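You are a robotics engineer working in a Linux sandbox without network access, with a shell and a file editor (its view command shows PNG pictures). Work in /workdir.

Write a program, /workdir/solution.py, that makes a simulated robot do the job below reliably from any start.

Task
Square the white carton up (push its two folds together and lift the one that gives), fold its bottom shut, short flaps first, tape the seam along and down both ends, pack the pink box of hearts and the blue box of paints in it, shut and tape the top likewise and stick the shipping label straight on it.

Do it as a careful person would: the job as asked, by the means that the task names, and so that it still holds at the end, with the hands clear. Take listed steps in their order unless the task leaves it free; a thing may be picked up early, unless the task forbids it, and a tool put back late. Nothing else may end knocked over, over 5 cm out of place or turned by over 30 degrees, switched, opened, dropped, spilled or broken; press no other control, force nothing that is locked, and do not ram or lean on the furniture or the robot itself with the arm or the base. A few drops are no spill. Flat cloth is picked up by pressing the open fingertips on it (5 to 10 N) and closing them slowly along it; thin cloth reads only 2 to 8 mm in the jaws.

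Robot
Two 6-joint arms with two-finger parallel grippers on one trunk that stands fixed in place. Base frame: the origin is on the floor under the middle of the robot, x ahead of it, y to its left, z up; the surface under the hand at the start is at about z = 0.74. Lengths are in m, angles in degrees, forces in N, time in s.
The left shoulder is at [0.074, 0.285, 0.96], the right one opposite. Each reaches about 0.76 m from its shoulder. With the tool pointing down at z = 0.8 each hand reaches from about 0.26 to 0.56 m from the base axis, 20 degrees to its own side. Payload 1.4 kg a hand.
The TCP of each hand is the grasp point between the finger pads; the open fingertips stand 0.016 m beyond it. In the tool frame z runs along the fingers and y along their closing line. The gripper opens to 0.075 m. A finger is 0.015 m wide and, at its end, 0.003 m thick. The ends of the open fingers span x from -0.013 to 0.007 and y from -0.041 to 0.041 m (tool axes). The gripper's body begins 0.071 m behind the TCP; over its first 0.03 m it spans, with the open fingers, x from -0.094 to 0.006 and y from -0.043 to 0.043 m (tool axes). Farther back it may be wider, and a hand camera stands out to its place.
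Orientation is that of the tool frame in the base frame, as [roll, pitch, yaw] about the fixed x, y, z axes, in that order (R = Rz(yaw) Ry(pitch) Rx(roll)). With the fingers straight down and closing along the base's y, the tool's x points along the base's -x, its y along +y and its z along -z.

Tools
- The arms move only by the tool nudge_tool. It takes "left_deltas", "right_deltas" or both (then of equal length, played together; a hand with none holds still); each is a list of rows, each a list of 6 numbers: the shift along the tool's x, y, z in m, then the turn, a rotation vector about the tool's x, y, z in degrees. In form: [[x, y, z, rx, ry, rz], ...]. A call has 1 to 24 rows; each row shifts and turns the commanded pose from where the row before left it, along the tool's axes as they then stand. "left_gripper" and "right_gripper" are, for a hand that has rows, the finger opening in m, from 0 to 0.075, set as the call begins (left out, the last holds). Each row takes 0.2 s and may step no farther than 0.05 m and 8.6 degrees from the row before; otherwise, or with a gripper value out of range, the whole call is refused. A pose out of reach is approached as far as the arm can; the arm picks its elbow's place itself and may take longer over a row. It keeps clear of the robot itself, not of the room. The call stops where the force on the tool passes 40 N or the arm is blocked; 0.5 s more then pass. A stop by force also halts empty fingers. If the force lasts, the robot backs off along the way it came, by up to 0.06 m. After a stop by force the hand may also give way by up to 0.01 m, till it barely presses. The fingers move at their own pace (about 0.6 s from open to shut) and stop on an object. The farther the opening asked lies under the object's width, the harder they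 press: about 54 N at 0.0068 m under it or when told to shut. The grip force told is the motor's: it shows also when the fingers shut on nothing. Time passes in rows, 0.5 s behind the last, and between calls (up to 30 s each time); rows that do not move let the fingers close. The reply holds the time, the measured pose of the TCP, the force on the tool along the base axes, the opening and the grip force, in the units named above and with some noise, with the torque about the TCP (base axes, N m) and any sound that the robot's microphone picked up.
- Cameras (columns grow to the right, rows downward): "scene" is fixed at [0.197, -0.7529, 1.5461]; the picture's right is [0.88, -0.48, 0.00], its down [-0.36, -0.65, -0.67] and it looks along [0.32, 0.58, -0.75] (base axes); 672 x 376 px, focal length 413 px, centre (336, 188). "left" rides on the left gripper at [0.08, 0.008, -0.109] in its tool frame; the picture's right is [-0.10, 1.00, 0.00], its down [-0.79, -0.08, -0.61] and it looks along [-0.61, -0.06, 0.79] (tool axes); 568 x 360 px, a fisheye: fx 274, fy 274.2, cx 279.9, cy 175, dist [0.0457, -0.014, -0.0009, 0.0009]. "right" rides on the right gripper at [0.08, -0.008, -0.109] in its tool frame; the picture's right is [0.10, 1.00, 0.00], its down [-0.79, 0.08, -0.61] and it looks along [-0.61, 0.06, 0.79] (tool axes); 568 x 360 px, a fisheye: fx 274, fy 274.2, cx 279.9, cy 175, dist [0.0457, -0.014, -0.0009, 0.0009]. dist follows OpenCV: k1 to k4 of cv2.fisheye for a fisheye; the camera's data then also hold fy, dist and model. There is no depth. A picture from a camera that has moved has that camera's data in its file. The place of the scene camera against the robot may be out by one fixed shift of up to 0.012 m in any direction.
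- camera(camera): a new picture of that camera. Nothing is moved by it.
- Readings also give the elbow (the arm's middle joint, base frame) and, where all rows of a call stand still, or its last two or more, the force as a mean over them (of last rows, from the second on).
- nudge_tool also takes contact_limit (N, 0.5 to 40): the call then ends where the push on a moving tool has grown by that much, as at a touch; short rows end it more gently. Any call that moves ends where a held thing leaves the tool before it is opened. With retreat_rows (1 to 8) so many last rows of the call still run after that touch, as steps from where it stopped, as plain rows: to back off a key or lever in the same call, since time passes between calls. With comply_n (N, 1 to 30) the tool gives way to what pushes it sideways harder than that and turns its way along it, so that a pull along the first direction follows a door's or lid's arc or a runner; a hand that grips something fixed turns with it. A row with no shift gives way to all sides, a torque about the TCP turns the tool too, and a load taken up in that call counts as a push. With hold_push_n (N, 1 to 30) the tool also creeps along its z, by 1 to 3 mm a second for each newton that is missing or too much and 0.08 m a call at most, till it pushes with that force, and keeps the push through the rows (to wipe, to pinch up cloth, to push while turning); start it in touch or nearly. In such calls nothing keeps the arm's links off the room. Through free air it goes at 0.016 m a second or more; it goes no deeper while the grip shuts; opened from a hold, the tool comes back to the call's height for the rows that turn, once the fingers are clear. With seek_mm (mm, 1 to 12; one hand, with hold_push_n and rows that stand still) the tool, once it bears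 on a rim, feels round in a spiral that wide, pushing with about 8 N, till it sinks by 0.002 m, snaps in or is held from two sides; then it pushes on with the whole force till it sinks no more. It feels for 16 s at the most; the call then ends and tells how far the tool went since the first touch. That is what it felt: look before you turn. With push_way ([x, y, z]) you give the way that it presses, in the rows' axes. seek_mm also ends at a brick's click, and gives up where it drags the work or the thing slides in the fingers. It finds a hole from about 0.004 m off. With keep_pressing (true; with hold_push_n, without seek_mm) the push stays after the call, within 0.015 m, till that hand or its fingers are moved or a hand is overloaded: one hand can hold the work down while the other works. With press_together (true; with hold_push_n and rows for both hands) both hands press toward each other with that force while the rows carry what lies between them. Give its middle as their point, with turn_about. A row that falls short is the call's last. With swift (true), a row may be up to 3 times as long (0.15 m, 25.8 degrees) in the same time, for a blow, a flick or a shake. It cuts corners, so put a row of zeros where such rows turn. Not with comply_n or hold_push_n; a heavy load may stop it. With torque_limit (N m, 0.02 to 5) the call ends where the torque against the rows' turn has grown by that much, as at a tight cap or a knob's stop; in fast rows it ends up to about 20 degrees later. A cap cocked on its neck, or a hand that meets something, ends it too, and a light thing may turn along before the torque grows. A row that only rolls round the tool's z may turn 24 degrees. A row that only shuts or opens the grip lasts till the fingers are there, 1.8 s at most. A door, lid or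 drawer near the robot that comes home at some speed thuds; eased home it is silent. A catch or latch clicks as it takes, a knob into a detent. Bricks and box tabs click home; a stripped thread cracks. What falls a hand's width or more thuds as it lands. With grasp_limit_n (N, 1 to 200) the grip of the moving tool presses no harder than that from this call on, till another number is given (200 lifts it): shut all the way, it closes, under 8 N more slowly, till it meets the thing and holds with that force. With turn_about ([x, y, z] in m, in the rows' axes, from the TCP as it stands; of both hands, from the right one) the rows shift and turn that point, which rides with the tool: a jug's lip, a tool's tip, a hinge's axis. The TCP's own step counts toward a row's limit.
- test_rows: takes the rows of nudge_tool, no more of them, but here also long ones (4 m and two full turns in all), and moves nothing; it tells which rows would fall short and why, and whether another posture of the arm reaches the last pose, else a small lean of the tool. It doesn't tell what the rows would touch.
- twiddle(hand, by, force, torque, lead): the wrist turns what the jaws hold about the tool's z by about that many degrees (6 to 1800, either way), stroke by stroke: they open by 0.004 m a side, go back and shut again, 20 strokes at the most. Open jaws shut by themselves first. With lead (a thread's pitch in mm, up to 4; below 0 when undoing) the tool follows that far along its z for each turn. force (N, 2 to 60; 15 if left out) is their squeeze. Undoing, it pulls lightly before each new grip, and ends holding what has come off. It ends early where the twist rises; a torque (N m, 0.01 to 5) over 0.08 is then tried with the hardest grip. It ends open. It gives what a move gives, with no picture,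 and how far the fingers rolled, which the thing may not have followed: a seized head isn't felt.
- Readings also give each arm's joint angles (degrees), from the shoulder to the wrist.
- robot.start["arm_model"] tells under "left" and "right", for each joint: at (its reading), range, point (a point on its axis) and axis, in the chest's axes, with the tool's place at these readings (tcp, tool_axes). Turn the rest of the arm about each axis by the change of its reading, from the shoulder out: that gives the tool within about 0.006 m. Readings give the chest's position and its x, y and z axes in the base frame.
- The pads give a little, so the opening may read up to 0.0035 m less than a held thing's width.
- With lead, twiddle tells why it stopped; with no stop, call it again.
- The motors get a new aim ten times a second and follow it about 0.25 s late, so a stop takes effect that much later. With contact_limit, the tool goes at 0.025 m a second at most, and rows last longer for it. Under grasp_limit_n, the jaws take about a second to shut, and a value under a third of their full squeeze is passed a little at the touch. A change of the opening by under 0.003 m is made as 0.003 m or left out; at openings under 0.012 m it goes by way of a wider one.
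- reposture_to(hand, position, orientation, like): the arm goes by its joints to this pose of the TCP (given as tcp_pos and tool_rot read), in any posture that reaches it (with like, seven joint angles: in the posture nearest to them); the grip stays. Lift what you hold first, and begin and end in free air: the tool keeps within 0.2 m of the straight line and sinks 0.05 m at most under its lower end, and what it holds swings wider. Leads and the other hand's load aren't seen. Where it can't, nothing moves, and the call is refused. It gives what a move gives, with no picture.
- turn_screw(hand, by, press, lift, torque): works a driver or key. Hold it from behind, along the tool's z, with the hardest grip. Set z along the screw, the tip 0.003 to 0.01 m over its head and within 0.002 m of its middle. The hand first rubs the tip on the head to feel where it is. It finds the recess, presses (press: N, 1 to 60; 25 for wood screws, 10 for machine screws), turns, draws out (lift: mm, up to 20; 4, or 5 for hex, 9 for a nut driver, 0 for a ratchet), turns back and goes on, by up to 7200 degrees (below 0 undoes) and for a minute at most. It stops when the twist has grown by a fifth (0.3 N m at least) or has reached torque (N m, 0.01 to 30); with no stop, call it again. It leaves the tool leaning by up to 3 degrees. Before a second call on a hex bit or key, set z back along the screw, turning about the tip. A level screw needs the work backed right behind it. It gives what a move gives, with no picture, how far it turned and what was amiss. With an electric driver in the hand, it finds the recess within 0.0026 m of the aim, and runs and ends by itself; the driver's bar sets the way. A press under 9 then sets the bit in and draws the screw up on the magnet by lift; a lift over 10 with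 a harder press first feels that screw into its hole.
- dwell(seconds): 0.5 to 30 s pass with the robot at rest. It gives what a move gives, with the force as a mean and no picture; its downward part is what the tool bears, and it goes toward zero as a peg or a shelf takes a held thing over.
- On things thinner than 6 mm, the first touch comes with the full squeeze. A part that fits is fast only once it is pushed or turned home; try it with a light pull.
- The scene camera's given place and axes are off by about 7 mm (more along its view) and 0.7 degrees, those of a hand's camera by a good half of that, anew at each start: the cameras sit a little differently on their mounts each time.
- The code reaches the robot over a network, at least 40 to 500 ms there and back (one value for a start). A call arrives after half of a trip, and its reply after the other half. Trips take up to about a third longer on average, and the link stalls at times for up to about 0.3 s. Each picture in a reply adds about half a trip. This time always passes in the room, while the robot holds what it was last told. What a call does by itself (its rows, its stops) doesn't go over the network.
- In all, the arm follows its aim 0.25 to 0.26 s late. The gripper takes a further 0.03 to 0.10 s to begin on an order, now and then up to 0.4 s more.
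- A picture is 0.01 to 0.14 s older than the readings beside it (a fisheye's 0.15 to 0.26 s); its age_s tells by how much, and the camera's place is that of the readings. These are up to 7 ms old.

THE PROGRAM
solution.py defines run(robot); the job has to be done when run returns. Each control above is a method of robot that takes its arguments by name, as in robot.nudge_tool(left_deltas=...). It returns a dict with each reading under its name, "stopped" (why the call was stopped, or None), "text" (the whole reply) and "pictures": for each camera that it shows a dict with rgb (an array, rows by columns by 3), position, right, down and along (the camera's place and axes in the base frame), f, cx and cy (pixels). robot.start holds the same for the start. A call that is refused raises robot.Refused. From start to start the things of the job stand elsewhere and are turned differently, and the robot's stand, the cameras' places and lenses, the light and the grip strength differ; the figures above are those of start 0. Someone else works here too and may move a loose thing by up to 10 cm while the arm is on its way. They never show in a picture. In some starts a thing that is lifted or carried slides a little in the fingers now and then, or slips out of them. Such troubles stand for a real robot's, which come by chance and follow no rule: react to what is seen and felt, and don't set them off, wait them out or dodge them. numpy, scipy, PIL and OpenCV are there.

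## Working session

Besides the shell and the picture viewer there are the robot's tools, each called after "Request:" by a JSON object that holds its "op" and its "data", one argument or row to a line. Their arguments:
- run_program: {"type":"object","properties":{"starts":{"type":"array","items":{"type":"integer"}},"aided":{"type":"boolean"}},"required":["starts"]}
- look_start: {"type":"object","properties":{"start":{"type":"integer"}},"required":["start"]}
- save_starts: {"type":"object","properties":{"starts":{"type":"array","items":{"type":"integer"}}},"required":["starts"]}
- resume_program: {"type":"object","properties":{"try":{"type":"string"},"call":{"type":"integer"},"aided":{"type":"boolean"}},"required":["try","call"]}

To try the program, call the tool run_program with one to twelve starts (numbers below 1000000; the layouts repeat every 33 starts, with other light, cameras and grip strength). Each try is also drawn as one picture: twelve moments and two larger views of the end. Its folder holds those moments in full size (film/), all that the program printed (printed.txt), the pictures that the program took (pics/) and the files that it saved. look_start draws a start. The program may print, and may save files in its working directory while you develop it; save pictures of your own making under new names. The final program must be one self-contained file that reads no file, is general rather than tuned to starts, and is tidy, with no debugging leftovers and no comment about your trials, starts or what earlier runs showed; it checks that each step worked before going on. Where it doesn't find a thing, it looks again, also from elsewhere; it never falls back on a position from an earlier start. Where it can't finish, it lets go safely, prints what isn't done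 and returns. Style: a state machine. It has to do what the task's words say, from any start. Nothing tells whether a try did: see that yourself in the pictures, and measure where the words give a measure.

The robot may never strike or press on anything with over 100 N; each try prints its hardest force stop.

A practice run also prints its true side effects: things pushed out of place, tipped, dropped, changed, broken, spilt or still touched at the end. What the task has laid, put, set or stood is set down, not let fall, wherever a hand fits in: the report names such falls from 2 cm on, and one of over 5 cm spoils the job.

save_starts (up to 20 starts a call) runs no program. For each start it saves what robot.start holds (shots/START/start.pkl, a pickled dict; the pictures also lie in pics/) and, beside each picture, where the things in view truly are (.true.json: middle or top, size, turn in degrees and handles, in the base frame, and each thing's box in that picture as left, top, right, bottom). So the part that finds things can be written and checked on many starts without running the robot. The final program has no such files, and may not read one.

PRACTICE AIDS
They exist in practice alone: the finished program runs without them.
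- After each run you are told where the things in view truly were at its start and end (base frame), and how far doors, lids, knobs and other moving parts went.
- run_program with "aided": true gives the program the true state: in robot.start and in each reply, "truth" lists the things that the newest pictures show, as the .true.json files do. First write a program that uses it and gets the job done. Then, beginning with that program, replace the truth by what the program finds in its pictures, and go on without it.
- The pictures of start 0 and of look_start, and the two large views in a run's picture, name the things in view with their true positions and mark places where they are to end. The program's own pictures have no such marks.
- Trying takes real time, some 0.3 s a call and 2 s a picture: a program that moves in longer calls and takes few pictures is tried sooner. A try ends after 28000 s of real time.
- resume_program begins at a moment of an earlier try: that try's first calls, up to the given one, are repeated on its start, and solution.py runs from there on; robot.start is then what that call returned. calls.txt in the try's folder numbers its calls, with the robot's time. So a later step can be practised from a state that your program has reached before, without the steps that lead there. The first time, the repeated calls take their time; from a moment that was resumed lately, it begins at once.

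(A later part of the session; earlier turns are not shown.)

```bash
cd /workdir && cat src/j_closing.py && cat src/f_carton.py
```

```text
# ---------------------------------------------------------------- folding and taping

class Folding:
    """Folds the upper flaps in. The walls give more easily than the flaps, so a hand always steadies them."""

    def __init__(self, scene):
        self.scene, self.rig = scene, scene.rig
        self.left, self.right = self.rig.left, self.rig.right

    @staticmethod
    def pad(R, way, gap):
        """The tip of the finger whose pad faces along a way."""
        return TIP - np.sign(way @ R[:, 1]) * gap / 2 * Y

    def push_flap(self, arm, hinge, way, R):
        """Folds a short flap with a finger's pad, while the other hand bears against the push."""
        at, other = self.pad(R, way, 0.06), self.rig.other(arm)
        hold = other.aim

        def both(angle):
            push = 4.5 * min(1, 0.3 + angle / 30) * (cos(angle) * way - sin(angle) * Z)
            return {arm.name: Aim(hinge + 0.05 * (sin(angle) * way + cos(angle) * Z), R, at, push),
                    other.name: hold.pushing(hold.force - 3 * np.clip(min(angle / 15, 1.2 * cos(angle)), 0, 1) * way)}

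        self.rig.move(**{arm.name: Aim(hinge - 0.02 * way + 0.052 * Z, R, at)}, jaws={arm.name: 0.06})
        for angles in np.array_split(np.linspace(0, 112, 13), 3):
            self.rig.move(**in_step(*map(both, angles)), gain=0.3)
        end = arm.here(at)
        self.rig.move(**{arm.name: [end.by(0.02 * Z), replace(end, p=at_height(end.p, hinge[2] + 0.06))],
                         other.name: hold}, free=True)

    @staticmethod
    def end_hinges(carton):
        """The hinges of the short flaps, each with the way the hand is turned there."""
        forward = tool(carton.state[2] + 90, 20)
        return [(carton.at(side * (HALF_LENGTH - CARD / 2), 0, -0.004), R)
                for side, R in ((-1, turn(carton.v, -22) @ forward), (1, forward @ turn(Y, -8)))]

    def hover(self, carton):
        (left_hinge, left_R), (right_hinge, right_R) = self.end_hinges(carton)
        self.rig.travel(Aim(left_hinge + 0.095 * Z - 0.02 * carton.u, left_R, self.pad(left_R, carton.u, 0.06)),
                        Aim(right_hinge + 0.095 * Z, right_R), jaws=dict.fromkeys(SIDES, 0.06))

    def short_flaps(self, carton):
        rig, u = self.rig, carton.u
        (left_hinge, left_R), (right_hinge, right_R) = self.end_hinges(carton)
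        pinch = Aim(right_hinge + 0.035 * Z, right_R)
        self.hover(carton)
        rig.move(right=pinch, times=2)
        rig.grip(right=0)
        rig.move(right=pinch.pushing(-3 * Z), gain=0)
        self.push_flap(self.left, left_hinge, u, left_R)
        stop = Aim(left_hinge - 0.004 * u - 0.015 * Z, left_R)
        rig.move(left=[stop.by(0.065 * Z - 0.036 * u), stop.by(-0.021 * u)], jaws={'left': 0}, free=True)
        rig.move(left=stop)
        rig.move(right=pinch.by(0.01 * Z), gain=0, jaws={'right': 0.06}, still=4)
        self.push_flap(self.right, right_hinge, -u, right_R)
        rig.move([stop.by(0.005 * Z - 0.026 * u), stop.by(0.075 * Z - 0.046 * u)], pinch.by(0.055 * Z + 0.04 * u),
                 free=True)

    @staticmethod
    def straddle(carton, name, roll, gap, inset=0.014, up=0.0, press=0.0):
        """Jaws round the end of a long flap, the inner finger on the short flap. Rolling them folds the long one."""
        side, tilt = SIDES[name], 68
        roll = max(roll, 15) if name == 'right' else roll
        level = tool(azimuth(side * carton.u) + 0.15 * roll * (name == 'left'), tilt)
        at = vec(0.007, -np.sign(side * carton.v @ level[:, 1]) * gap / 2, 0.016 - 0.035 / sin(tilt))
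        return Aim(carton.at(-side * LENGTH / 2, side * (0.071 - inset), up - 0.002 + 0.008 * sin(roll)),
                   level @ turn(Z, roll), at, -press * Z, Z if press > 3 else None)

    def long_flaps(self, carton):
        """Folds both long flaps so far that they hold the short ones down when they have sprung back.

        That twists the carton on the table a little; gives how it is to be expected.
        """
        rig = self.rig

        def both(*arguments, **options):
            return [self.straddle(carton, name, *arguments, **options) for name in SIDES]

        above = both(0, 0.05, 0.025, 0.045)
        rig.travel(*(aim.back(0.02).by(0.055 * Z) for aim in above), jaws=dict.fromkeys(SIDES, 0.05))
        rig.move(*(aim.back(0.02).by(0.045 * Z) for aim in above))
        rig.move(*above)
        rig.move(*both(0, 0.05, 0.025, press=3), gain=0.3)
        rig.move(*both(0, 0.05, 0.025, press=7), gain=0.5)
        rig.move(*both(0, 0.022, press=7), jaws=dict.fromkeys(SIDES, 0.022), gain=0.5)
        for roll, gap, inset in ((20, 0.022, 0.014), (40, 0.028, 0.017), (58, 0.032, 0.018), (74, 0.032, 0.021),
                                 (86, 0.026, 0.029)):
            rig.move(*both(roll, gap, inset, press=8), gain=0.4, jaws=dict.fromkeys(SIDES, gap))
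        for arm in rig.arms.values():
            arm.trim = np.zeros(6)
        rig.move(*both(60, 0.046, 0.03, 0.008), jaws=dict.fromkeys(SIDES, 0.046), gain=0.3)
        rig.move(*([aim.back(0.055), aim.back(0.06).by(0.05 * Z)] for aim in both(52, 0.046, 0.028, 0.008)), free=True)
        return replace(carton, state=np.r_[carton.state[:4] + vec(0, 0, 5, 0), HALF_IN])

    @staticmethod
    def behind_flap(carton, name, angle, out=0.0):
        """Shut fingertips on the outside of a long flap that stands at an angle."""
        side = SIDES[name]
        way = side * carton.v
        outward = sin(angle) * Z - cos(angle) * way
        hinge = carton.at(-side * 0.03 * (max(angle, 40) - 30) / 60, -side * WIDTH / 2)
        return Aim(hinge + 0.052 * (sin(angle) * way + cos(angle) * Z) + (0.005 + out) * outward,
                   tool(azimuth(side * carton.u), 52), force=-(out == 0) * min(angle / 12, 6) * outward)

    def press_long_flaps(self, carton):
        """Each hand pushes a long flap right down, against the push of the other, so that both stay nearly shut."""
        rig, start = self.rig, min(carton.flaps[2:].min(), 40)

        def both(angle, out=0.0, up=0.0):
            return {name: arm.eased(self.behind_flap(carton, name, angle, out).by(up * Z)) for name, arm in rig.arms.items()}

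        rig.travel(**both(start, 0.016, 0.035), jaws=dict.fromkeys(SIDES, 0))
        rig.move(**both(start, 0.012))
        for angles in np.array_split(np.linspace(start, 92, 12), 4):
            rig.move(**in_step(*map(both, angles)), gain=0.3, step=0.015)
        rig.move(**in_step(both(70, 0.006), both(45, 0.012), both(45, 0.05)), free=True)

    def clasp(self, carton):
        """The left fingertips straddle both long flaps and press them shut."""
        rig = self.rig

        def hold(up, press=0.0):
            across = carton.slot.mean() * min(up / 0.06, 1)
            return Aim(carton.at(-0.024, across, up), tool(carton.state[2], 45), force=-press * Z)

        rig.travel(right=rest('right').by(-0.1 * Y))
        rig.travel(left=hold(0.095), jaws={'left': OPEN})
        rig.move(left=hold(0.07), times=2)
        rig.move(left=hold(0.03, 3), gain=0.2)
        for up, press, gap in ((0.02, 6, 0.06), (0.008, 9, 0.044)):
            rig.move(left=hold(up, press), jaws={'left': gap}, gain=0)
        rig.move(left=hold(0.005).pushing(-14 * Z, Z), gain=0, times=2)
        if self.left.point()[2] > carton.rim[2] + 0.02:
            raise Setback('the long flaps do not go down')

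    def unclasp(self):
        self.rig.move(left=self.left.here().by(0.09 * Z), jaws={'left': OPEN}, free=True)


ROLLER_RADIUS, TAPE_DOWN = 0.013, 0.054
ROLLER_AT_WALL = HALF_LENGTH + ROLLER_RADIUS
LEAST_TAPE = vec(0.034, 0.18, 0.034)


class Taping:
    """Runs the gun's roller up the right wall, along the seam and down the left wall of the shut carton.

    The arms cross at the left wall. A choice says how: the slant of the grip, the gun's last pitch,
    and the place (along, across) and turn (bearing, tilt, roll) of the left fingertips that hold the carton down.
    """

    def __init__(self, scene, choice):
        self.rig, self.carton = scene.rig, scene.carton
        self.left, self.right = self.rig.left, self.rig.right
        self.slant, self.pitch = choice[:2]
        self.hold = Aim(self.carton.at(*choice[2:4], 0.003), tool(self.carton.state[2] + choice[4], *choice[5:]))
        self.grip = gun_grasp(ZERO, self.slant, True).R

    @classmethod
    def planned(cls, scene):
        choice, _ = refine(lambda trial: -cls(scene, trial).leeway(), vec(0, 82, 0.02, -0.03, 30, 26, -60),
                           vec(-12, 76, -0.02, -0.045, -10, 10, -90), vec(18, 85, 0.05, 0.01, 80, 31, 0), scene.rig.random)
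        return cls(scene, choice)

    def leeway(self):
        """How well the joints keep in their range and the arms clear of all else; 1 is enough."""
        left, right, wall = self.left, self.right, ROLLER_AT_WALL
        alone = [self.roller(*pose) for pose in ((wall + 0.02, -0.06, -15), (0.06, 0.015, -12), (-0.06, 0.015, 40),
                                                 (-0.14, -0.05, 26))]
        crossed = [self.roller(-0.1, 0.012, self.pitch, (-1, -6)), self.roller(-wall - 0.004, -0.016, self.pitch),
                   self.roller(0.008 - wall, -TAPE_DOWN, self.pitch, (5, -1.5))]
        rights, lefts = ([arm.angles(aim) for aim in aims] for arm, aims in ((right, crossed), (left, [self.hold])))
        rights += [right.motor_angles(q, aim) + right.offset for q, aim in zip(rights, crossed)]
        lefts += [left.motor_angles(lefts[0], self.hold.pushing(-13 * Z)) + left.offset]
        taper = right.as_read(np.array(rights), 0.022)
        gun = np.array([placed(GRIPS['gun'].load.spheres, aim.tcp, aim.R @ self.grip.T) for aim in crossed])
        terms = vec(right.margin(*alone, *crossed) / 4, left.margin(self.hold) / 4,
                    (sphere_gap(left.as_read(np.array(lefts), 0)[:, None], taper).min() + 0.004) / 0.012,
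                    sphere_gap(left.spheres(lefts[0], 0), gun).min() / 0.012,
                    (self.rig.room(taper, ['carton', 'gun']).min() + 0.022) / 0.012,
                    (self.rig.room(gun, ['carton', 'gun']).min() + 0.005) / 0.008)
        return -np.log(np.exp(-2 * terms).sum()) / 2

    def roller(self, along, up, pitch, push=(0, 0), soft=None):
        """The roller's middle by the carton's rim. The gun points down, pitched toward the right."""
        u = self.carton.u
        gun = frame(-self.carton.v, sin(pitch) * u - cos(pitch) * Z)
        return Aim(self.carton.at(along, 0, up), gun @ self.grip, GUN_ROLLER @ self.grip, push[0] * u + push[1] * Z, soft)

    def roll(self, *arguments, gain=0.5, **options):
        """Moves the roller slowly; tells where it has got to, along the seam and above the rim."""
        self.rig.move(right=self.roller(*arguments, **options), gain=gain, step=0.008, angle=4)
        return np.array([self.carton.u, Z]) @ (self.right.point(self.right.aim.at) - self.carton.rim)

    def up_right_wall(self):
        """The roller is already rising as it meets the wall, since rolling back would cut the tape."""
        u, wall = self.carton.u, ROLLER_AT_WALL
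        self.rig.travel(right=self.roller(wall + 0.055, -0.04, -15))
        for out, below in ((0.025, 0.014), (0.02, 0.012), (0.012, 0.006)):
            self.roll(wall + out, -TAPE_DOWN - below, -15)
        self.roll(wall, -TAPE_DOWN + 0.004, -15, (-5, 0), gain=0.2)
        for up in (-0.032, -0.014):
            along, _ = self.roll(wall, up, -15, (-5, 0), u, gain=0.3)
        self.roll(along, -0.008, -15, (-1.5, 0), gain=0.3)
        if not any(self.roll(along, 0.018, -15, (0, 1), gain=0.7)[1] > 0.014 for _ in range(4)):
            raise Setback('the roller does not get over the rim')
        self.roll(along - 0.02, 0.018, -15, (-1, 0))
        self.roll(along - 0.025, 0.015, -15, (0, -10), gain=0.3)
        self.roll(0.06, 0.015, -12, (-1.5, -10), Z)

    def along_seam(self):
        here = self.left.here()
        self.rig.move(left=[here.by(0.02 * Z), here.by(0.04 * Z - 0.15 * self.carton.u)], free=True)
        self.rig.travel(left=aside('left'), jaws={'left': 0})
        for along, pitch in ((0.03, -5), (-0.005, 5), (-0.035, 20), (-0.06, 40), (-0.078, 60), (-0.086, self.pitch)):
            self.roll(along, 0.015, pitch, (-1.5, -10 if pitch < 50 else -7), Z)

    def down_left_wall(self):
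        rig, hold, pitch, wall, u = self.rig, self.hold, self.pitch, ROLLER_AT_WALL, self.carton.u
        rig.travel(left=hold.by(0.03 * Z))
        rig.move(left=hold.by(0.012 * Z))
        rig.move(left=hold.pushing(-5 * Z), gain=0)
        rig.move(left=self.left.here().pushing(-2 * u - 13 * Z), gain=0)
        top = (self.right.point(self.right.aim.at) - self.carton.rim)[2]
        for goal in np.arange(-0.094, -0.14, -0.006):
            along, up = self.roll(goal, top, pitch, (-1, -5), gain=0)
            if up < top - 0.005:
                break
        if not any(self.roll(min(along, -wall), -0.016, pitch, (0, -0.5), gain=0.4)[1] < -0.009 for _ in range(4)):
            raise Setback('the roller does not get over the rim')
        for goal, push in ((-0.022, 3), (-0.028, 5), (-0.04, 5), (-0.05, 5), (-TAPE_DOWN, 5)):
            along, up = self.roll(-wall, goal, pitch, (push, -1.5), u, gain=0.3)
            if up > goal + 0.02:
                raise Setback('the roller does not get down the wall')
        self.roll(along, up, pitch, (0, -1), gain=0)
        rig.move(left=hold.by(0.03 * Z), free=True)
        rig.travel(left=aside('left'))
        return along

    def cut(self, along):
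        """Pitches the blade against the tape, then takes the gun away."""
        self.rig.heard = ''
        self.rig.move(right=[self.roller(along - 0.004, -TAPE_DOWN, pitch) for pitch in (60, 45, 30)], free=True)
        for out, up in ((0.02, -0.05), (0.02, 0.06), (0.05, 0.11)):
            if up < 0.1 or 'snap' not in self.rig.heard:
                self.rig.move(right=self.roller(along - out, up, 26), free=True)
        if 'snap' not in self.rig.heard:
            raise Setback('the tape is not cut')

    def lay(self):
        self.up_right_wall()
        self.along_seam()
        self.cut(self.down_left_wall())


# ---------------------------------------------------------------- the opened carton

HALF_LENGTH, HALF_WIDTH = LENGTH / 2 + CARD, WIDTH / 2 + CARD
RIM_HEIGHT = {'lying': TABLE + 2 * HALF_WIDTH, 'bottom up': TABLE + LONG_FLAP + HEIGHT + 0.002,
              'upright': TABLE + HEIGHT + 0.003}
# How the four upper flaps stand at each stage of the closing.
ALL_UP, SHORT_IN, HALF_IN, ALL_IN, SHUT = vec((0, 0, 0, 0), (60, 60, 0, 0), (85, 85, 28, 28), (88, 88, 46, 46), (90,) * 4)


@dataclass
class Carton:
    """The carton as a tube: lying on its front wall, standing on its top flaps, or upright.

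    Its state is x, y, the bearing of u (along the seam, to the robot's right), the angle from u to the end walls,
    and how far the upper flaps are folded in: right, left (the short ones), back and front (the long ones).
    """
    stance: str
    state: np.ndarray

    @property
    def u(self):
        return heading(self.state[2])

    @property
    def v(self):
        return heading(self.state[2] + 90)

    @property
    def rim(self):
        return at_height(self.state, RIM_HEIGHT[self.stance])

    @property
    def flaps(self):
        return self.state[4:]

    @property
    def slot(self):
        """Where the edges of the back and the front flap lie across the seam."""
        return (HALF_WIDTH - LONG_FLAP * sin(self.flaps[2:])) * vec(1, -1)

    def at(self, along, across=0.0, up=0.0):
        return self.rim + along * self.u + across * self.v + up * Z

    def folded(self, flaps):
        return replace(self, state=np.r_[self.state[:4], flaps])

    def variants(self):
        """The ways it may be after a step that was broken off."""
        if self.stance == 'lying':
            return [replace(self, state=np.r_[self.state[:3], corner, ALL_UP]) for corner in (4, 25, 50, 70, 88, 110)]
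        return [self.folded(flaps) for flaps in (ALL_UP, SHORT_IN * vec(0, 1, 0, 0), SHORT_IN, HALF_IN, ALL_IN, SHUT)]

    def strip(self, start, end):
        """Rows of points across the carton, along a line between two places given from the middle of its rim."""
        return self.rim + np.linspace(start, end, 50)[:, None] + np.linspace(-0.056, 0.056, 15)[:, None] * self.v

    def shape(self, state):
        long, short = HALF_LENGTH * X, HALF_WIDTH * heading(state[3])
        walls = [(long, short, SHORT_FLAP, CARD), (-long, -short, SHORT_FLAP, CARD),
                 (short, -long, LONG_FLAP, 0), (-short, long, LONG_FLAP, 0)]
        faces, depth = [], HEIGHT + 0.003
        for (middle, half, flap, drop), fold in zip(walls, state[4:]):
            inward, hinge = unit(np.cross(Z, half)), half - 0.006 * unit(half) * (0.6 + drop / CARD)
            faces += [quad(middle - drop * Z, half, (drop - depth) * Z),
                      quad(middle - drop * Z, hinge, flap * (cos(fold) * Z + sin(fold) * inward))]
            if self.stance != 'upright':
                faces.append(quad(middle - depth * Z, hinge, (drop - flap + 0.001) * Z))
        if self.stance == 'upright':
            faces.append(quad(-short - depth * Z, long, 2 * short))
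        if self.stance == 'lying':
            return posed((faces + short + depth / 2 * Z) @ turn(X, -90) + TABLE * Z, state)
        return posed(faces + RIM_HEIGHT[self.stance] * Z, state)


def unbroken_tape(views, strip, outward):
    """The share of a strip before the first gap in its tape, which is browner than the card on either side."""
    taped = np.zeros(len(strip), bool)
    for view in views:
        if unit(view.position - strip.mean((0, 1))) @ outward > 0.3:
            red, _, blue = np.moveaxis(view.sample(np.float32(view.rgb), view.project(strip)) + 6, -1, 0)
            brown = np.where(view.shows(strip), np.log(red / blue), np.nan)
            taped |= brown[:, 6:9].min(1) > np.fmin.reduce(brown[:, [0, 1, -2, -1]], 1) + 0.22
    return np.argmax(np.r_[np.convolve(taped, np.ones(7), 'valid') == 0, np.zeros(6), 1]) / len(strip)


def tape_lengths(carton, views):
    """The length of tape down the right wall, along the seam and down the left wall."""
    end, down = HALF_LENGTH * carton.u, -0.08 * Z
    lines = [(end, end + down, carton.u), (0.96 * end, -0.96 * end, Z), (-end, down - end, -carton.u)]
    return vec(*(norm(b - a) * unbroken_tape(views, carton.strip(a, b), outward) for a, b, outward in lines))
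```

```bash
cd /workdir && sed -n 1,330p src/b_arms.py
```

```text
# ---------------------------------------------------------------- arms

STIFFNESS = np.radians([80, 80, 80, 10, 10, 10])  # N m a degree
FLEX = vec(0.04, 0.04, 0.04, 0.6, 0.6, 0.6)  # degrees a N m that the motors' readings miss
FRICTION = vec(0.3, 0.7, 1.0, 0.9, 0.55, 0.58)  # degrees
TRIM_LIMIT = vec(3, 4.5, 4, 14, 12, 12)
MOST_LEAD = 0.078  # a command much farther ahead of the tool counts as a blocked arm
ASTRAY = 0.05
FORCE_STEP = 1.5  # how much a push may grow in a row
HAND_WEIGHT, HAND_CENTRE = 9.5, vec(-0.04, 0, -0.11)
ARM_GUARD = 0.01
ELBOW_ROOM = 0.035
PAPER = vec(0.96, 1, 1)  # the colour of the palest things in a balanced picture
SIGHT = vec(-0.37, 0, 0.93)  # the middle of a hand camera's free view, in the tool frame


class Slipped(Setback):
    """What a hand carried has left it, above a known point."""

    def __init__(self, name, point):
        super().__init__(f'the {name} slipped out of the hand')
        self.name, self.point = name, point


@dataclass
class Aim:
    """The tool point `at` is to be at p, with the tool turned R, pushing with `force`.

    Along the direction `soft` the place is left to what the tool touches.
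    """
    p: np.ndarray
    R: np.ndarray
    at: np.ndarray = field(default_factory=TIP.copy)
    force: np.ndarray = field(default_factory=ZERO.copy)
    soft: np.ndarray = None

    @property
    def tcp(self):
        return self.p - self.R @ self.at

    def by(self, shift):
        return replace(self, p=self.p + shift)

    def back(self, distance):
        return self.by(-distance * self.R[:, 2])

    def pushing(self, force, soft=None):
        return replace(self, force=force, soft=soft)


@dataclass
class Load:
    """What a hand carries, in the tool frame."""
    name: str
    weight: float
    centre: np.ndarray
    spheres: np.ndarray


class Arm:
    """One arm: where it truly is, and which commands bring its soft joints to an aim."""

    def __init__(self, name, start):
        self.name, self.side = name, SIDES[name]
        self.offset, self.trim, self.sense = np.zeros((3, 6))
        self.base = ZERO, np.eye(3)
        self.friction = FRICTION.copy()
        self.load = self.aim = self.way_back = None
        self.adrift = False
        self.read(start)
        self.command, self.aim = self.reading, self.here()
        picture, (p, R) = start['pictures'][name], self.reading
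        self.given_mount = R.T @ (picture['position'] - p), R.T @ camera_axes(picture)
        self.mount = self.given_mount

    def read(self, reply):
        turned = Rotation.from_euler('xyz', reply[self.name + '_tool_rot'], degrees=True)
        self.reading = np.array(reply[self.name + '_tcp_pos']), turned.as_matrix()
        self.gap, self.squeeze = reply[self.name + '_finger_gap'], reply[self.name + '_gripper_force']
        self.locate()

    def locate(self):
        self.q = self.true_angles(inverse(self.side, *self.reading)[0])
        self.p, self.R = self.pose(self.q)

    def pose(self, q):
        p, R = forward(self.side, q)
        return self.base[0] + p @ self.base[1].T, self.base[1] @ R

    def solve(self, aim):
        return inverse(self.side, (aim.tcp - self.base[0]) @ self.base[1], self.base[1].T @ aim.R)

    def true_angles(self, read):
        q = read + self.offset
        return q - FLEX * (self.hand_torque(q) + self.work_torque(q, self.aim))

    def torque(self, q, at, force):
        p, R = forward(self.side, q)
        return force @ jacobian(self.side, q, p + R @ at)[:3]

    def hand_torque(self, q):
        return self.torque(q, HAND_CENTRE, HAND_WEIGHT * Z)

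    def work_torque(self, q, aim):
        carrying = self.torque(q, self.load.centre, self.load.weight * Z) if self.load else 0
        return carrying + (self.torque(q, aim.at, aim.force) if aim else 0)

    def point(self, at=TIP):
        return self.p + self.R @ at

    def faces(self, point):
        return unit((point - self.point(self.mount[0])) @ self.R) @ SIGHT > cos(48)

    def leaning(self, p, lean, bearing=0):
        """Fingers down at p, their closing line across a bearing, leant away from the shoulder for reach."""
        return turn(np.cross(unit((p - shoulder(self.side)) * LEVEL), Z), lean) @ tool(bearing, 0)

    def eased(self, aim):
        """The aim leant away from the shoulder just as far as the arm's reach needs."""
        axis = np.cross(unit((aim.p - shoulder(self.side)) * LEVEL), Z)
        aims = [replace(aim, R=turn(axis, lean) @ aim.R) for lean in range(0, 45, 2)]
        return next((each for each in aims if self.margin(each) > 6), aims[-1])

    def here(self, at=TIP):
        return Aim(self.point(at), self.R, at)

    def posture(self, q):
        return Aim(*self.pose(q), ZERO)

    def angles(self, aim):
        """The posture for an aim. Where the joints' range ends, the place is kept rather than the turn."""
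        low, high = LOWER + self.offset + vec(2, 2, 17, 2, 2, 2), UPPER + self.offset - 2
        q = self.solve(aim)[0]
        if ((low < q) & (q < high)).all():
            return q
        q, weights = np.clip(q, low, high), vec(20, 20, 20, 1, 1, 1)
        for _ in range(5):
            p, R = self.pose(q)
            missing = np.r_[aim.p - p - R @ aim.at, np.radians(R @ turn_between(R, aim.R))]
            slopes = np.vstack([weights[:, None] * jacobian(self.side, q, p + R @ aim.at), 0.1 * np.eye(6)])
            q = q + np.degrees(lsq_linear(slopes, np.r_[weights * missing, np.zeros(6)],
                                          np.radians([low - q, high - q]), method='bvls').x)
        return q

    def margin(self, *aims):
        """How many degrees the joints stay inside their range at these aims."""
        least = []
        for aim in aims:
            q, margin = self.solve(aim)
            least.append(min(margin + 4, (q - self.offset - LOWER).min(), (UPPER + self.offset - q).min()))
        return min(least)

    def hand(self, gap=None):
        hand = hand_spheres(self.gap if gap is None else gap)
        return np.vstack([hand, self.load.spheres]) if self.load else hand

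    def spheres(self, q=None, gap=None):
        return placed(arm_spheres(self.side, self.q if q is None else q, self.hand(gap)), *self.base)

    def as_read(self, q=None, gap=None):
        """The arm's spheres where the robot itself takes them to be, as it keeps the arms apart."""
        return arm_spheres(self.side, (self.q if q is None else q) - self.offset, self.hand(gap))

    def yielded(self, aim, lead=0.0):
        if aim.soft is None:
            return aim
        ahead = (self.point(aim.at) - aim.p) @ aim.soft + lead * np.sign(aim.force @ aim.soft)
        return aim.by(aim.soft * np.clip(ahead, -0.02, 0.02))

    def between(self, a, b, share, by_joints):
        if by_joints:
            p, R = self.pose(self.angles(a) * (1 - share) + self.angles(b) * share)
            p = p + R @ b.at
        else:
            p, R = (a.tcp + a.R @ b.at) * (1 - share) + b.p * share, a.R @ turn(turn_between(a.R, b.R), share)
        return Aim(p, R, b.at, a.force * (1 - share) + b.force * share)

    def motor_angles(self, q, aim, allowance=0.0):
        """The command under which the arm bears its load and an aim's push at the true angles q."""
        work = self.work_torque(q, aim)
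        lead = work / STIFFNESS + allowance
        lead *= MOST_LEAD / max(norm(forward(self.side, q + lead)[0] - forward(self.side, q)[0]), MOST_LEAD)
        q = q - self.offset + FLEX * (work + self.hand_torque(q)) + lead
        return np.clip(q, LOWER + 1 + vec(0, 0, 15, 0, 0, 0), UPPER - 1)

    def commands(self, aims):
        """Joint commands for a way, with an allowance for sag and for friction."""
        resting, self.sense = self.q, np.zeros(6)
        commands = [inverse(self.side, *self.command)[0]]
        for aim in aims:
            q = self.angles(aim)
            if norm(turn_between(self.pose(q)[1], aim.R)) > 16:
                raise Setback(f'the {self.name} hand cannot reach {aim.p.round(2)}')
            moves = np.abs(q - resting) > 0.12
            self.sense, resting = np.where(moves, np.sign(q - resting), self.sense), np.where(moves, q, resting)
            commands.append(self.motor_angles(q, aim, self.trim + self.friction * self.sense))
        return commands


def stride(a, b, step, angle):
    """How many rows it takes from pose a to pose b."""
    return max(1, int(np.ceil(max(norm(b[0] - a[0]) / step, norm(turn_between(a[1], b[1])) / angle))))


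class Rig:
    """Both arms and the cameras."""

    def __init__(self, robot):
        self.robot = robot
        self.arms = {name: Arm(name, robot.start) for name in SIDES}
        self.left, self.right = self.arms.values()
        self.scene_pose, self.gains = None, {}
        self.obstacles = {'table': Block(vec(0.7, 0, TABLE - 0.1), vec(1.2, 3, 0.2))}
        self.heard = ''
        self.random = np.random.default_rng(0)

    def other(self, arm):
        return self.left if arm is self.right else self.right

    def call(self, control, **arguments):
        try:
            reply = getattr(self.robot, control)(**arguments)
        except self.robot.Refused as refusal:
            raise Setback(f'{control} was refused: {refusal}')
        for arm in self.arms.values():
            arm.read(reply)
        self.heard += ''.join(line for line in reply['text'].splitlines() if line.startswith('heard'))
        return reply

    def send(self, poses, jaws, **options):
        """Plays commanded poses as rows; tells why they were stopped, if they were."""
        for first in range(0, len(next(iter(poses.values()))), 24):
            arguments = {name + '_gripper': float(np.clip(gap, 0, OPEN)) for name, gap in jaws.items()}
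            for name, way in poses.items():
                way = [self.arms[name].command] + way[first:first + 24]
                arguments[name + '_deltas'] = [[*map(float, R.T @ (p2 - p)), *map(float, turn_between(R, R2))]
                                               for (p, R), (p2, R2) in zip(way, way[1:])]
            reply = self.call('nudge_tool', **arguments, **options)
            for name, way in poses.items():
                self.arms[name].command = way[first:first + 24][-1]
            if reply['stopped'] or 'hand out of reach' in reply['text']:
                for arm in map(self.arms.get, SIDES if reply['stopped'] else poses):
                    arm.command, arm.adrift = arm.reading, not reply['stopped']
                return reply['stopped'] or 'a hand fell short of its way'
        return None

    def way_points(self, legs, step, angle, by_joints):
        """Aims at even steps along the legs, equally many for each hand."""
        points = {name: [] for name in legs}
        last = {name: self.arms[name].yielded(self.arms[name].aim) for name in legs}
        for k in range(max(map(len, legs.values()))):
            goal = {name: self.arms[name].yielded(way[min(k, len(way) - 1)], 0.002) for name, way in legs.items()}
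            count = max(max(stride((last[name].tcp, last[name].R), (aim.tcp, aim.R), step, angle),
                            int((norm(aim.force) - norm(last[name].force)) / FORCE_STEP)) for name, aim in goal.items())
            for name, aim in goal.items():
                points[name] += [self.arms[name].between(last[name], aim, (i + 1) / count, by_joints)
                                 for i in range(count)]
            last = goal
        return points

    def poses(self, points, still):
        commands = {name: self.arms[name].commands(aims) for name, aims in points.items()}
        poses = {name: [] for name in points}
        for k in range(len(next(iter(points.values())))):
            count = max(stride(forward(SIDES[name], way[k]), forward(SIDES[name], way[k + 1]), 0.044, 7.8)
                        for name, way in commands.items())
            count = max(count, *(int(np.abs(way[k + 1] - way[k]).max() / 10) + 1 for way in commands.values()))
            for name, way in commands.items():
                poses[name] += zip(*forward(SIDES[name], np.linspace(way[k], way[k + 1], count + 1)[1:]))
        return {name: way + way[-1:] * still for name, way in poses.items()}

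    def move(self, left=None, right=None, times=1, gain=0.7, step=0.03, angle=6, still=2, free=False,
             by_joints=False, jaws=None, retries=2):
        """Takes each hand through its aims, then trims its commands by `gain` of what is missing.

        A free move starts untrimmed. `times` repeats the last aim.
        """
        legs = {name: way if isinstance(way, list) else [way] for name, way in zip(SIDES, (left, right)) if way}
        arms = [self.arms[name] for name in legs]
        for _ in range(times):
            points = self.way_points(legs, step, angle, by_joints)
            before = {arm.name: arm.q for arm in arms}
            for arm in arms:
                arm.trim = arm.trim * (not free)
            poses = self.poses(points, still)
            for arm in arms:
                legs[arm.name] = legs[arm.name][-1:]
                arm.aim = legs[arm.name][0]
            stopped = self.send(poses, jaws or {})
            if stopped:
                return self.after_stop(stopped, retries, gain=gain, step=step, jaws=jaws)
            if free and any(norm(arm.point(arm.aim.at) - arm.aim.p) > ASTRAY for arm in arms):
                return self.after_straying(arms, retries, by_joints=by_joints, jaws=jaws)
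            for arm in arms:
                missing = arm.angles(arm.yielded(arm.aim)) - arm.q
                if not free:
                    arm.trim = np.clip(arm.trim + gain * missing, -TRIM_LIMIT, TRIM_LIMIT)
                elif still >= 3 and not arm.load:
                    lag = np.clip(missing * arm.sense, -0.6, 0.6) * (np.abs(arm.q - before[arm.name]) > 1.5)
                    arm.friction = np.clip(arm.friction + 0.25 * lag, 0.4 * FRICTION, 1.8 * FRICTION)

    def after_stop(self, reason, retries, **options):
        """A stop drops both hands' commands. Card that springs out of empty jaws, a command that has run too far
        ahead, or the jolt of a touch that was meant, is no reason to end a move."""
        goals, harmless = {name: arm.aim for name, arm in self.arms.items()}, 'held thing' in reason
        for arm in self.arms.values():
            meant, arm.aim = arm.aim.force.any() and 'its limit' in reason, arm.here(arm.aim.at)
            if arm.load and 'held thing' in reason and f'{arm.name} hand' in reason:
                arm.load, lost = None, arm.load
                raise Slipped(lost.name, arm.point(lost.centre))
            if (meant or 'blocked' in reason) and f'{arm.name} hand' in reason:
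                arm.trim, retries, harmless = 0.3 * arm.trim, retries - 1, True
        if retries > 0 and harmless:
            return self.move(**goals, **options, retries=retries - 1)
        for arm in self.arms.values():
            arm.trim = np.zeros(6)
        raise Setback(reason)

    def after_straying(self, arms, retries, **options):
        """A hand that ends far from its aim may have another command than thought."""
        goals = {arm.name: arm.aim for arm in arms}
        for arm in arms:
            self.anchor(arm)
        if retries <= 0:
            raise Setback('a hand does not get to its aim')
        self.move(**goals, **options, free=True, retries=retries - 2)

    def grip(self, limit=200, **gaps):
```

```bash
cd /workdir && W=220 ./lg 229 279 103_start55 | grep -v "fit " ; W=220 ./lg 256 288 103_start58 | grep -v "fit "
```

```text
== #229 398s close_carton
== #229 398s fold_long_flaps
#230 long_flaps:2356 r e[0 1 -4] 1d F[0 -1 2] R4 g50 BW=94 Lb=56 Rb=64 |384 -60 861 y-86 t90
#232 long_flaps:2356 l e[-1 4 -2] 1d F[0 -1 0] R5 g50 BW=94 Lb=56 Rb=64 |384 -60 861 y-86 t90
#233 long_flaps:2357 l e[-2 1 1] 0d F[0 0 0] R1 g50 r e[2 1 -1] 1d F[-1 -1 1] R3 g50 BW=94 Lb=56 Rb=64 |384 -60 861 y-86 t90
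#234 long_flaps:2358 l e[0 2 -2] 0d F[0 -1 0] R2 g50 r e[0 0 -1] 1d F[0 -1 1] R1 g50 BW=94 Lb=56 Rb=64 |384 -60 861 y-86 t90
#235 long_flaps:2359 l e[-1 -3 1] 1d F[0 0 -4] R4 g50 r e[-3 1 0] 1d F[1 -1 -3] R6 g50 BW=93 Bb=-2 Lb=105 Rb=109 |384 -60 861 y-86 t90
#236 long_flaps:2360 l e[1 1 -2] 1d F[-1 0 -7] R4 g50 r e[-2 0 0] 1d F[1 0 -7] R10 g50 BW=93 Bb=-2 Lb=111 Rb=109 Bt=2 |385 -60 861 y-86 t90
#237 long_flaps:2361 l e[3 0 -3] 1d F[-1 0 -7] R9 g21 r e[-2 -1 -1] 1d F[1 -1 -6] R7 g22 BW=90 Fb=5 Lb=112 Rb=110 Ft=2 |381 -61 861 y-86 t90
#238 long_flaps:2364 l e[3 -1 -2] 1d F[0 -1 -9] R10 g21 L55/5 r e[3 0 -1] 2d F[1 -1 -8] R10 g22 BW=91 Bb=6 Fb=8 Lb=107 Rb=108 |383 -60 861 y-85 t90
#239 long_flaps:2364 l e[2 -1 -1] 1d F[0 -1 -9] R10 g28 L62/6 r e[3 2 -1] 2d F[1 -1 -7] R9 g29 BW=93 Bb=19 Fb=21 Lb=103 Rb=105 Ft=2 |383 -60 861 y-83 t90
#240 long_flaps:2364 l e[0 -1 1] 1d F[0 -1 -9] R10 g31 L67/7 r e[0 3 -1] 1d F[1 -2 -7] R9 g32 BW=93 Bb=31 Fb=32 Lb=100 Rb=102 Ft=2 |383 -60 861 y-83 t90
#241 long_flaps:2364 l e[2 5 3] 2d F[2 -4 -10] R10 g31 L69/8 r e[-2 4 0] 4d F[0 -5 -5] R13 g32 BW=92 Bb=41 Fb=39 Lb=99 Rb=100 |384 -62 861 y-80 t90
#242 long_flaps:2364 l e[5 11 3] 12d F[-1 1 0] R5 g22 L71/13 r e[-3 7 3] 7d F[1 1 -1] R5 g26 L42/8 BW=91 Bb=50 Fb=52 Lb=119 Rb=109 Ft=2 |385 -62 861 y-78 t90 >> ['stopped in row 4 (right hand): the held thing left the to
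#243 long_flaps:2364 l e[8 13 6] 12d F[-1 2 1] R3 g27 L88/12 r e[1 9 6] 11d F[0 0 1] R4 g22 L54/11 BW=91 Bb=47 Fb=52 Lb=100 Rb=98 |387 -60 863 y-78 t90 >> ['stopped in row 1 (right hand): the held thing left the tool; th
#244 long_flaps:2364 l e[6 6 3] 6d F[2 -4 -7] R13 g27 L81/7 r e[0 4 0] 4d F[-1 -7 -5] R10 g26 L41/8 BW=91 Bb=52 Fb=55 Lb=114 Rb=98 |386 -62 861 y-79 t90
#245 long_flaps:2367 l e[2 -2 0] 2d F[-3 3 2] R3 g46 r e[-5 -1 0] 4d F[2 1 -1] R3 g46 BW=93 Bb=26 Fb=28 Lb=90 Rb=92 |382 -68 861 y-77 t90
#246 long_flaps:2368 l e[-3 -3 3] 1d F[-2 2 1] R2 g46 r e[0 1 -2] 3d F[2 -2 3] R1 g46 BW=90 Bb=22 Fb=27 Lb=84 Rb=83 |391 -52 861 y-81 t90
== #249 437s close_carton
== #249 437s press_long_flaps
#250 press_long_flaps:2388 l e[-3 -1 -8] 1d F[-1 3 3] R4 g0 BW=90 Bb=22 Fb=27 Lb=84 Rb=83 |391 -52 861 y-81 t90
#251 press_long_flaps:2388 r e[31 5 0] 6d F[-4 -2 2] R6 g0 BW=90 Bb=22 Fb=27 Lb=84 Rb=83 |391 -52 861 y-81 t90
#252 press_long_flaps:2389 l e[-5 -2 -8] 1d F[-1 3 4] R2 g0 r e[6 -3 -30] 4d F[0 0 3] R6 g0 BW=90 Bb=26 Fb=26 Lb=83 Rb=83 |384 -51 861 y-82 t90
#253 press_long_flaps:2391 l e[-5 0 -1] 1d F[2 3 1] R6 g0 r e[4 -1 12] 2d F[-2 0 0] R9 g0 G37/30/39/25 BW=90 Bb=27 Fb=27 Lb=83 Rb=83 |395 -50 861 y-84 t90
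#254 press_long_flaps:2391 l e[-6 -6 1] 2d F[3 5 0] R6 g0 r e[0 5 6] 2d F[-3 -2 -2] R9 g0 G37/23/36/30 BW=90 Bb=57 Fb=47 Lb=87 Rb=88 |395 -50 861 y-84 t90
#255 press_long_flaps:2391 l e[-2 -9 9] 3d F[2 4 -4] R9 g0 L56/5 r e[-11 0 -2] 2d F[0 -1 -2] R8 g0 G29/34/56/63 BW=92 Bb=72 Fb=58 Lb=88 Rb=89 Bt=5 |401 -44 861 y-85 t90
#256 press_long_flaps:2391 l e[-2 -17 24] 5d F[1 5 -7] R13 g0 L79/6 r e[-3 10 14] 3d F[2 -2 -5] R11 g0 L41/5 G33/50/72/91 BW=92 Bb=71 Fb=59 Lb=88 Rb=89 Bt=8 Ft=-4 |406 -43 861 y-85 t90
#257 press_long_flaps:2392 l e[1 -1 -4] 1d F[-1 3 2] R4 g0 r e[31 6 6] 7d F[-4 -2 1] R7 g0 BW=91 Bb=34 Fb=31 Lb=86 Rb=86 |446 -74 861 y-71 t90
#262 look_again:1567 l e[-2 -4 -1] 1d F[-1 4 2] R3 g75 BW=91 Bb=32 Fb=31 Lb=86 Rb=86 |458 -84 861 y-66 t90
#264 look_again:1567 r e[7 1 3] 2d F[0 0 3] R2 g75 BW=92 Bb=6 Fb=17 Lb=84 Rb=75 |465 -94 861 y-64 t90
#266 look_again:1567 l e[-3 -2 -6] 1d F[-1 3 2] R4 g75 BW=92 Bb=6 Fb=17 Lb=84 Rb=75 |465 -94 861 y-64 t90
#268 look_again:1567 r e[6 1 2] 2d F[-2 -1 4] R2 g75 BW=92 Bb=6 Fb=17 Lb=84 Rb=75 |465 -94 861 y-64 t90
!! SETBACK Setback the carton is not as expected [('press_long_flaps',2780),('look_at_carton',2728),('measure',1636)]
== #269 497s recover
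#270 draw_back:591 l e[-1 -2 0] 0d F[0 1 0] R1 g75 r e[2 0 -4] 2d F[-2 -2 4] R3 g75 BW=92 Bb=6 Fb=17 Lb=84 Rb=75 |465 -94 861 y-64 t90
#271 505s recover:2912 r e[2 -3 4] 2d F[1 1 -1] R2 g75 BW=92 Bb=6 Fb=17 Lb=84 Rb=75 |465 -94 861 y-64 t90
#273 512s recover:2912 l e[-3 -2 0] 1d F[0 0 -1] R3 g75 Bb=6 Fb=17 Lb=84 Rb=75 |465 -94 861 y-64 t90
#275 look_again:1567 l e[-3 -3 -3] 1d F[1 2 3] R5 g75 BW=92 Bb=6 Fb=17 Lb=84 Rb=75 |465 -94 861 y-64 t90
#278 look_again:1567 r e[6 3 -3] 2d F[-1 -1 4] R3 g75 BW=92 Bb=6 Fb=17 Lb=84 Rb=75 |465 -94 861 y-64 t90
== #279 523s close_carton
== #279 523s place_carton
!! SETBACK Setback the carton is out of reach [('place_carton',2763),('shift',2271),('tumble',2229),('suited',2220)]
== #279 523s recover
== #256 478s take_gun
#257 clasp:2402 r e[1 -3 0] 1d F[0 0 1] R2 g60 BW=90 Bb=47 Fb=47 Rb=86 |364 -69 861 y-87 t90
#258 clasp:2403 l e[-2 2 -1] 0d F[0 0 0] R6 g75 BW=90 Bb=47 Fb=47 Lb=86 Rb=86 |364 -69 861 y-87 t90
#259 clasp:2404 l e[-2 2 -4] 1d F[0 0 0] R2 g75 BW=90 Bb=47 Fb=47 Lb=86 Rb=86 |364 -69 861 y-87 t90
#260 clasp:2404 l e[1 1 -2] 0d F[0 0 0] R2 g75 BW=90 Bb=47 Fb=47 Lb=86 Rb=86 |364 -69 861 y-87 t90
#261 clasp:2405 l e[-2 1 0] 1d F[0 -1 -3] R5 g75 BW=90 Bb=58 Fb=57 Lb=87 Rb=88 Ft=2 |363 -69 861 y-86 t90
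#262 clasp:2407 l e[0 0 1] 0d F[0 0 -6] R7 g60 BW=90 Bb=73 Fb=74 Lb=89 Rb=89 Ft=2 |363 -69 861 y-86 t90
#263 clasp:2407 l e[0 1 0] 1d F[0 0 -9] R11 g44 L63/4 BW=90 Bb=90 Fb=90 Lb=90 Rb=90 Ft=2 |363 -69 861 y-86 t90
#264 clasp:2408 l e[0 -1 4] 0d F[0 0 -12] R16 g44 L80/5 BW=90 Bb=90 Fb=90 Lb=90 Rb=90 Ft=2 |363 -69 861 y-86 t90
#265 clasp:2408 l e[0 0 4] 0d F[0 -1 -13] R13 g44 L79/7 BW=90 Bb=90 Fb=90 Lb=90 Rb=90 Ft=2 |363 -69 861 y-86 t90
#266 hover:1735 r e[-1 0 0] 0d F[0 0 0] R2 g60 BW=90 Bb=90 Fb=90 Lb=90 Rb=90 Ft=2 |363 -69 861 y-86 t90
#270 go:1714 r e[0 1 0] 0d F[0 0 0] R1 g60 BW=90 Bb=90 Fb=90 Lb=90 Rb=90 |363 -69 861 y-86 t90
#271 go:1714 r e[-2 2 -1] 1d F[0 0 0] R1 g60 BW=90 Bb=90 Fb=90 Lb=90 Rb=90 |363 -69 861 y-86 t90
#272 go:1714 r e[2 -3 1] 1d F[0 0 0] R2 g60 BW=90 Bb=90 Fb=90 Lb=90 Rb=90 |363 -69 861 y-86 t90
#273 seize:1742 r e[1 -3 1] 1d F[0 0 0] R2 g22 BW=90 Bb=90 Fb=90 Lb=90 Rb=90 |363 -69 861 y-86 t90
#274 go:1714 r e[1 0 3] 0d F[0 0 -2] R5 g22 H[51 -23 -3][-43 -5 6] BW=90 Bb=90 Fb=90 Lb=90 Rb=90 |363 -69 861 y-86 t90
== #274 509s tape
#276 up_right_wall:2474 r e[1 -1 2] 0d F[1 0 0] R4 g22 L46/8 H[46 -17 -5][-47 1 2] BW=90 Bb=90 Fb=90 Lb=90 Rb=90 |363 -69 861 y-86 t90
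#277 roll:2468 r e[1 -2 -2] 1d F[-2 -1 2] R2 g22 H[46 -17 -4][-47 1 2] BW=90 Bb=90 Fb=90 Lb=90 Rb=90 |363 -69 861 y-86 t90
#278 roll:2468 r e[2 -1 5] 1d F[0 0 0] R7 g22 H[46 -17 -4][-47 1 2] BW=90 Bb=90 Fb=90 Lb=90 Rb=90 |363 -69 861 y-86 t90
#279 roll:2468 r e[0 0 0] 0d F[1 1 -1] R7 g22 L53/5 H[47 -16 -5][-48 1 2] BW=90 Bb=90 Fb=90 Lb=90 Rb=90 |363 -69 861 y-86 t90
#280 roll:2468 r e[0 -5 -3] 1d F[1 7 -2] R10 g22 L68/7 H[46 -16 -5][-47 1 2] BW=90 Bb=90 Fb=90 Lb=90 Rb=90 |363 -69 861 y-86 t90
#281 roll:2468 r e[-1 -5 -1] 0d F[0 6 -1] R9 g22 L67/8 H[47 -17 -5][-47 2 2] BW=90 Bb=90 Fb=90 Lb=90 Rb=90 |363 -69 861 y-86 t90
#282 roll:2468 r e[-1 -5 -3] 1d F[-1 5 0] R9 g22 L70/8 H[46 -15 -4][-46 2 2] BW=90 Bb=90 Fb=90 Lb=90 Rb=90 |363 -69 861 y-86 t90
#283 roll:2468 r e[1 1 3] 1d F[1 2 -1] R7 g22 L57/5 H[47 -16 -5][-47 2 2] BW=90 Bb=90 Fb=90 Lb=90 Rb=90 |363 -69 861 y-86 t90
#284 roll:2468 r e[7 3 12] 2d F[-1 0 0] R7 g22 L58/5 H[44 -16 -5][-48 2 2] BW=90 Bb=90 Fb=90 Lb=90 Rb=90 |363 -69 861 y-86 t90
#285 roll:2468 r e[-1 7 0] 2d F[0 1 -1] R6 g22 L45/5 H[46 -16 -5][-48 2 2] BW=90 Bb=90 Fb=90 Lb=90 Rb=90 |363 -69 861 y-86 t90
#286 roll:2468 r e[3 -3 0] 1d F[-1 1 -3] R0 g22 L78/9 H[52 -19 -8][-40 -2 2] BW=90 Bb=90 Fb=90 Lb=90 Rb=90 |363 -69 861 y-86 t90 >> ['heard: rip','stopped in row 8 (right hand): the arm was blocked; the commanded pose is
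#287 roll:2468 l e[1 -2 8] 0d F[0 0 2] R5 g44 L80/7 r e[1 -4 1] 1d F[8 4 -10] R1 g22 L67/9 H[53 -18 -8][-40 -2 2] BW=90 Bb=90 Fb=90 Lb=90 Rb=90 |363 -69 861 y-86 t90 >> ['stopped in row 12 (right hand): the arm was block
!! SETBACK Setback stopped in row 12 (right hand): the arm was blocked; the commanded pose is now the measured one [('tape',2809),('lay',2527),('up_right_wall',2484),('roll',2468),('move',543),('after_stop',566),('move',
== #287 542s recover
#288 draw_back:591 l e[-2 3 -4] 1d F[0 0 1] R3 g44 r e[0 0 -7] 1d F[1 0 1] R5 g22 L54/7 H[46 -16 -6][-47 0 2] BW=90 Bb=90 Fb=90 Lb=90 Rb=90 |364 -69 861 y-86 t90
```

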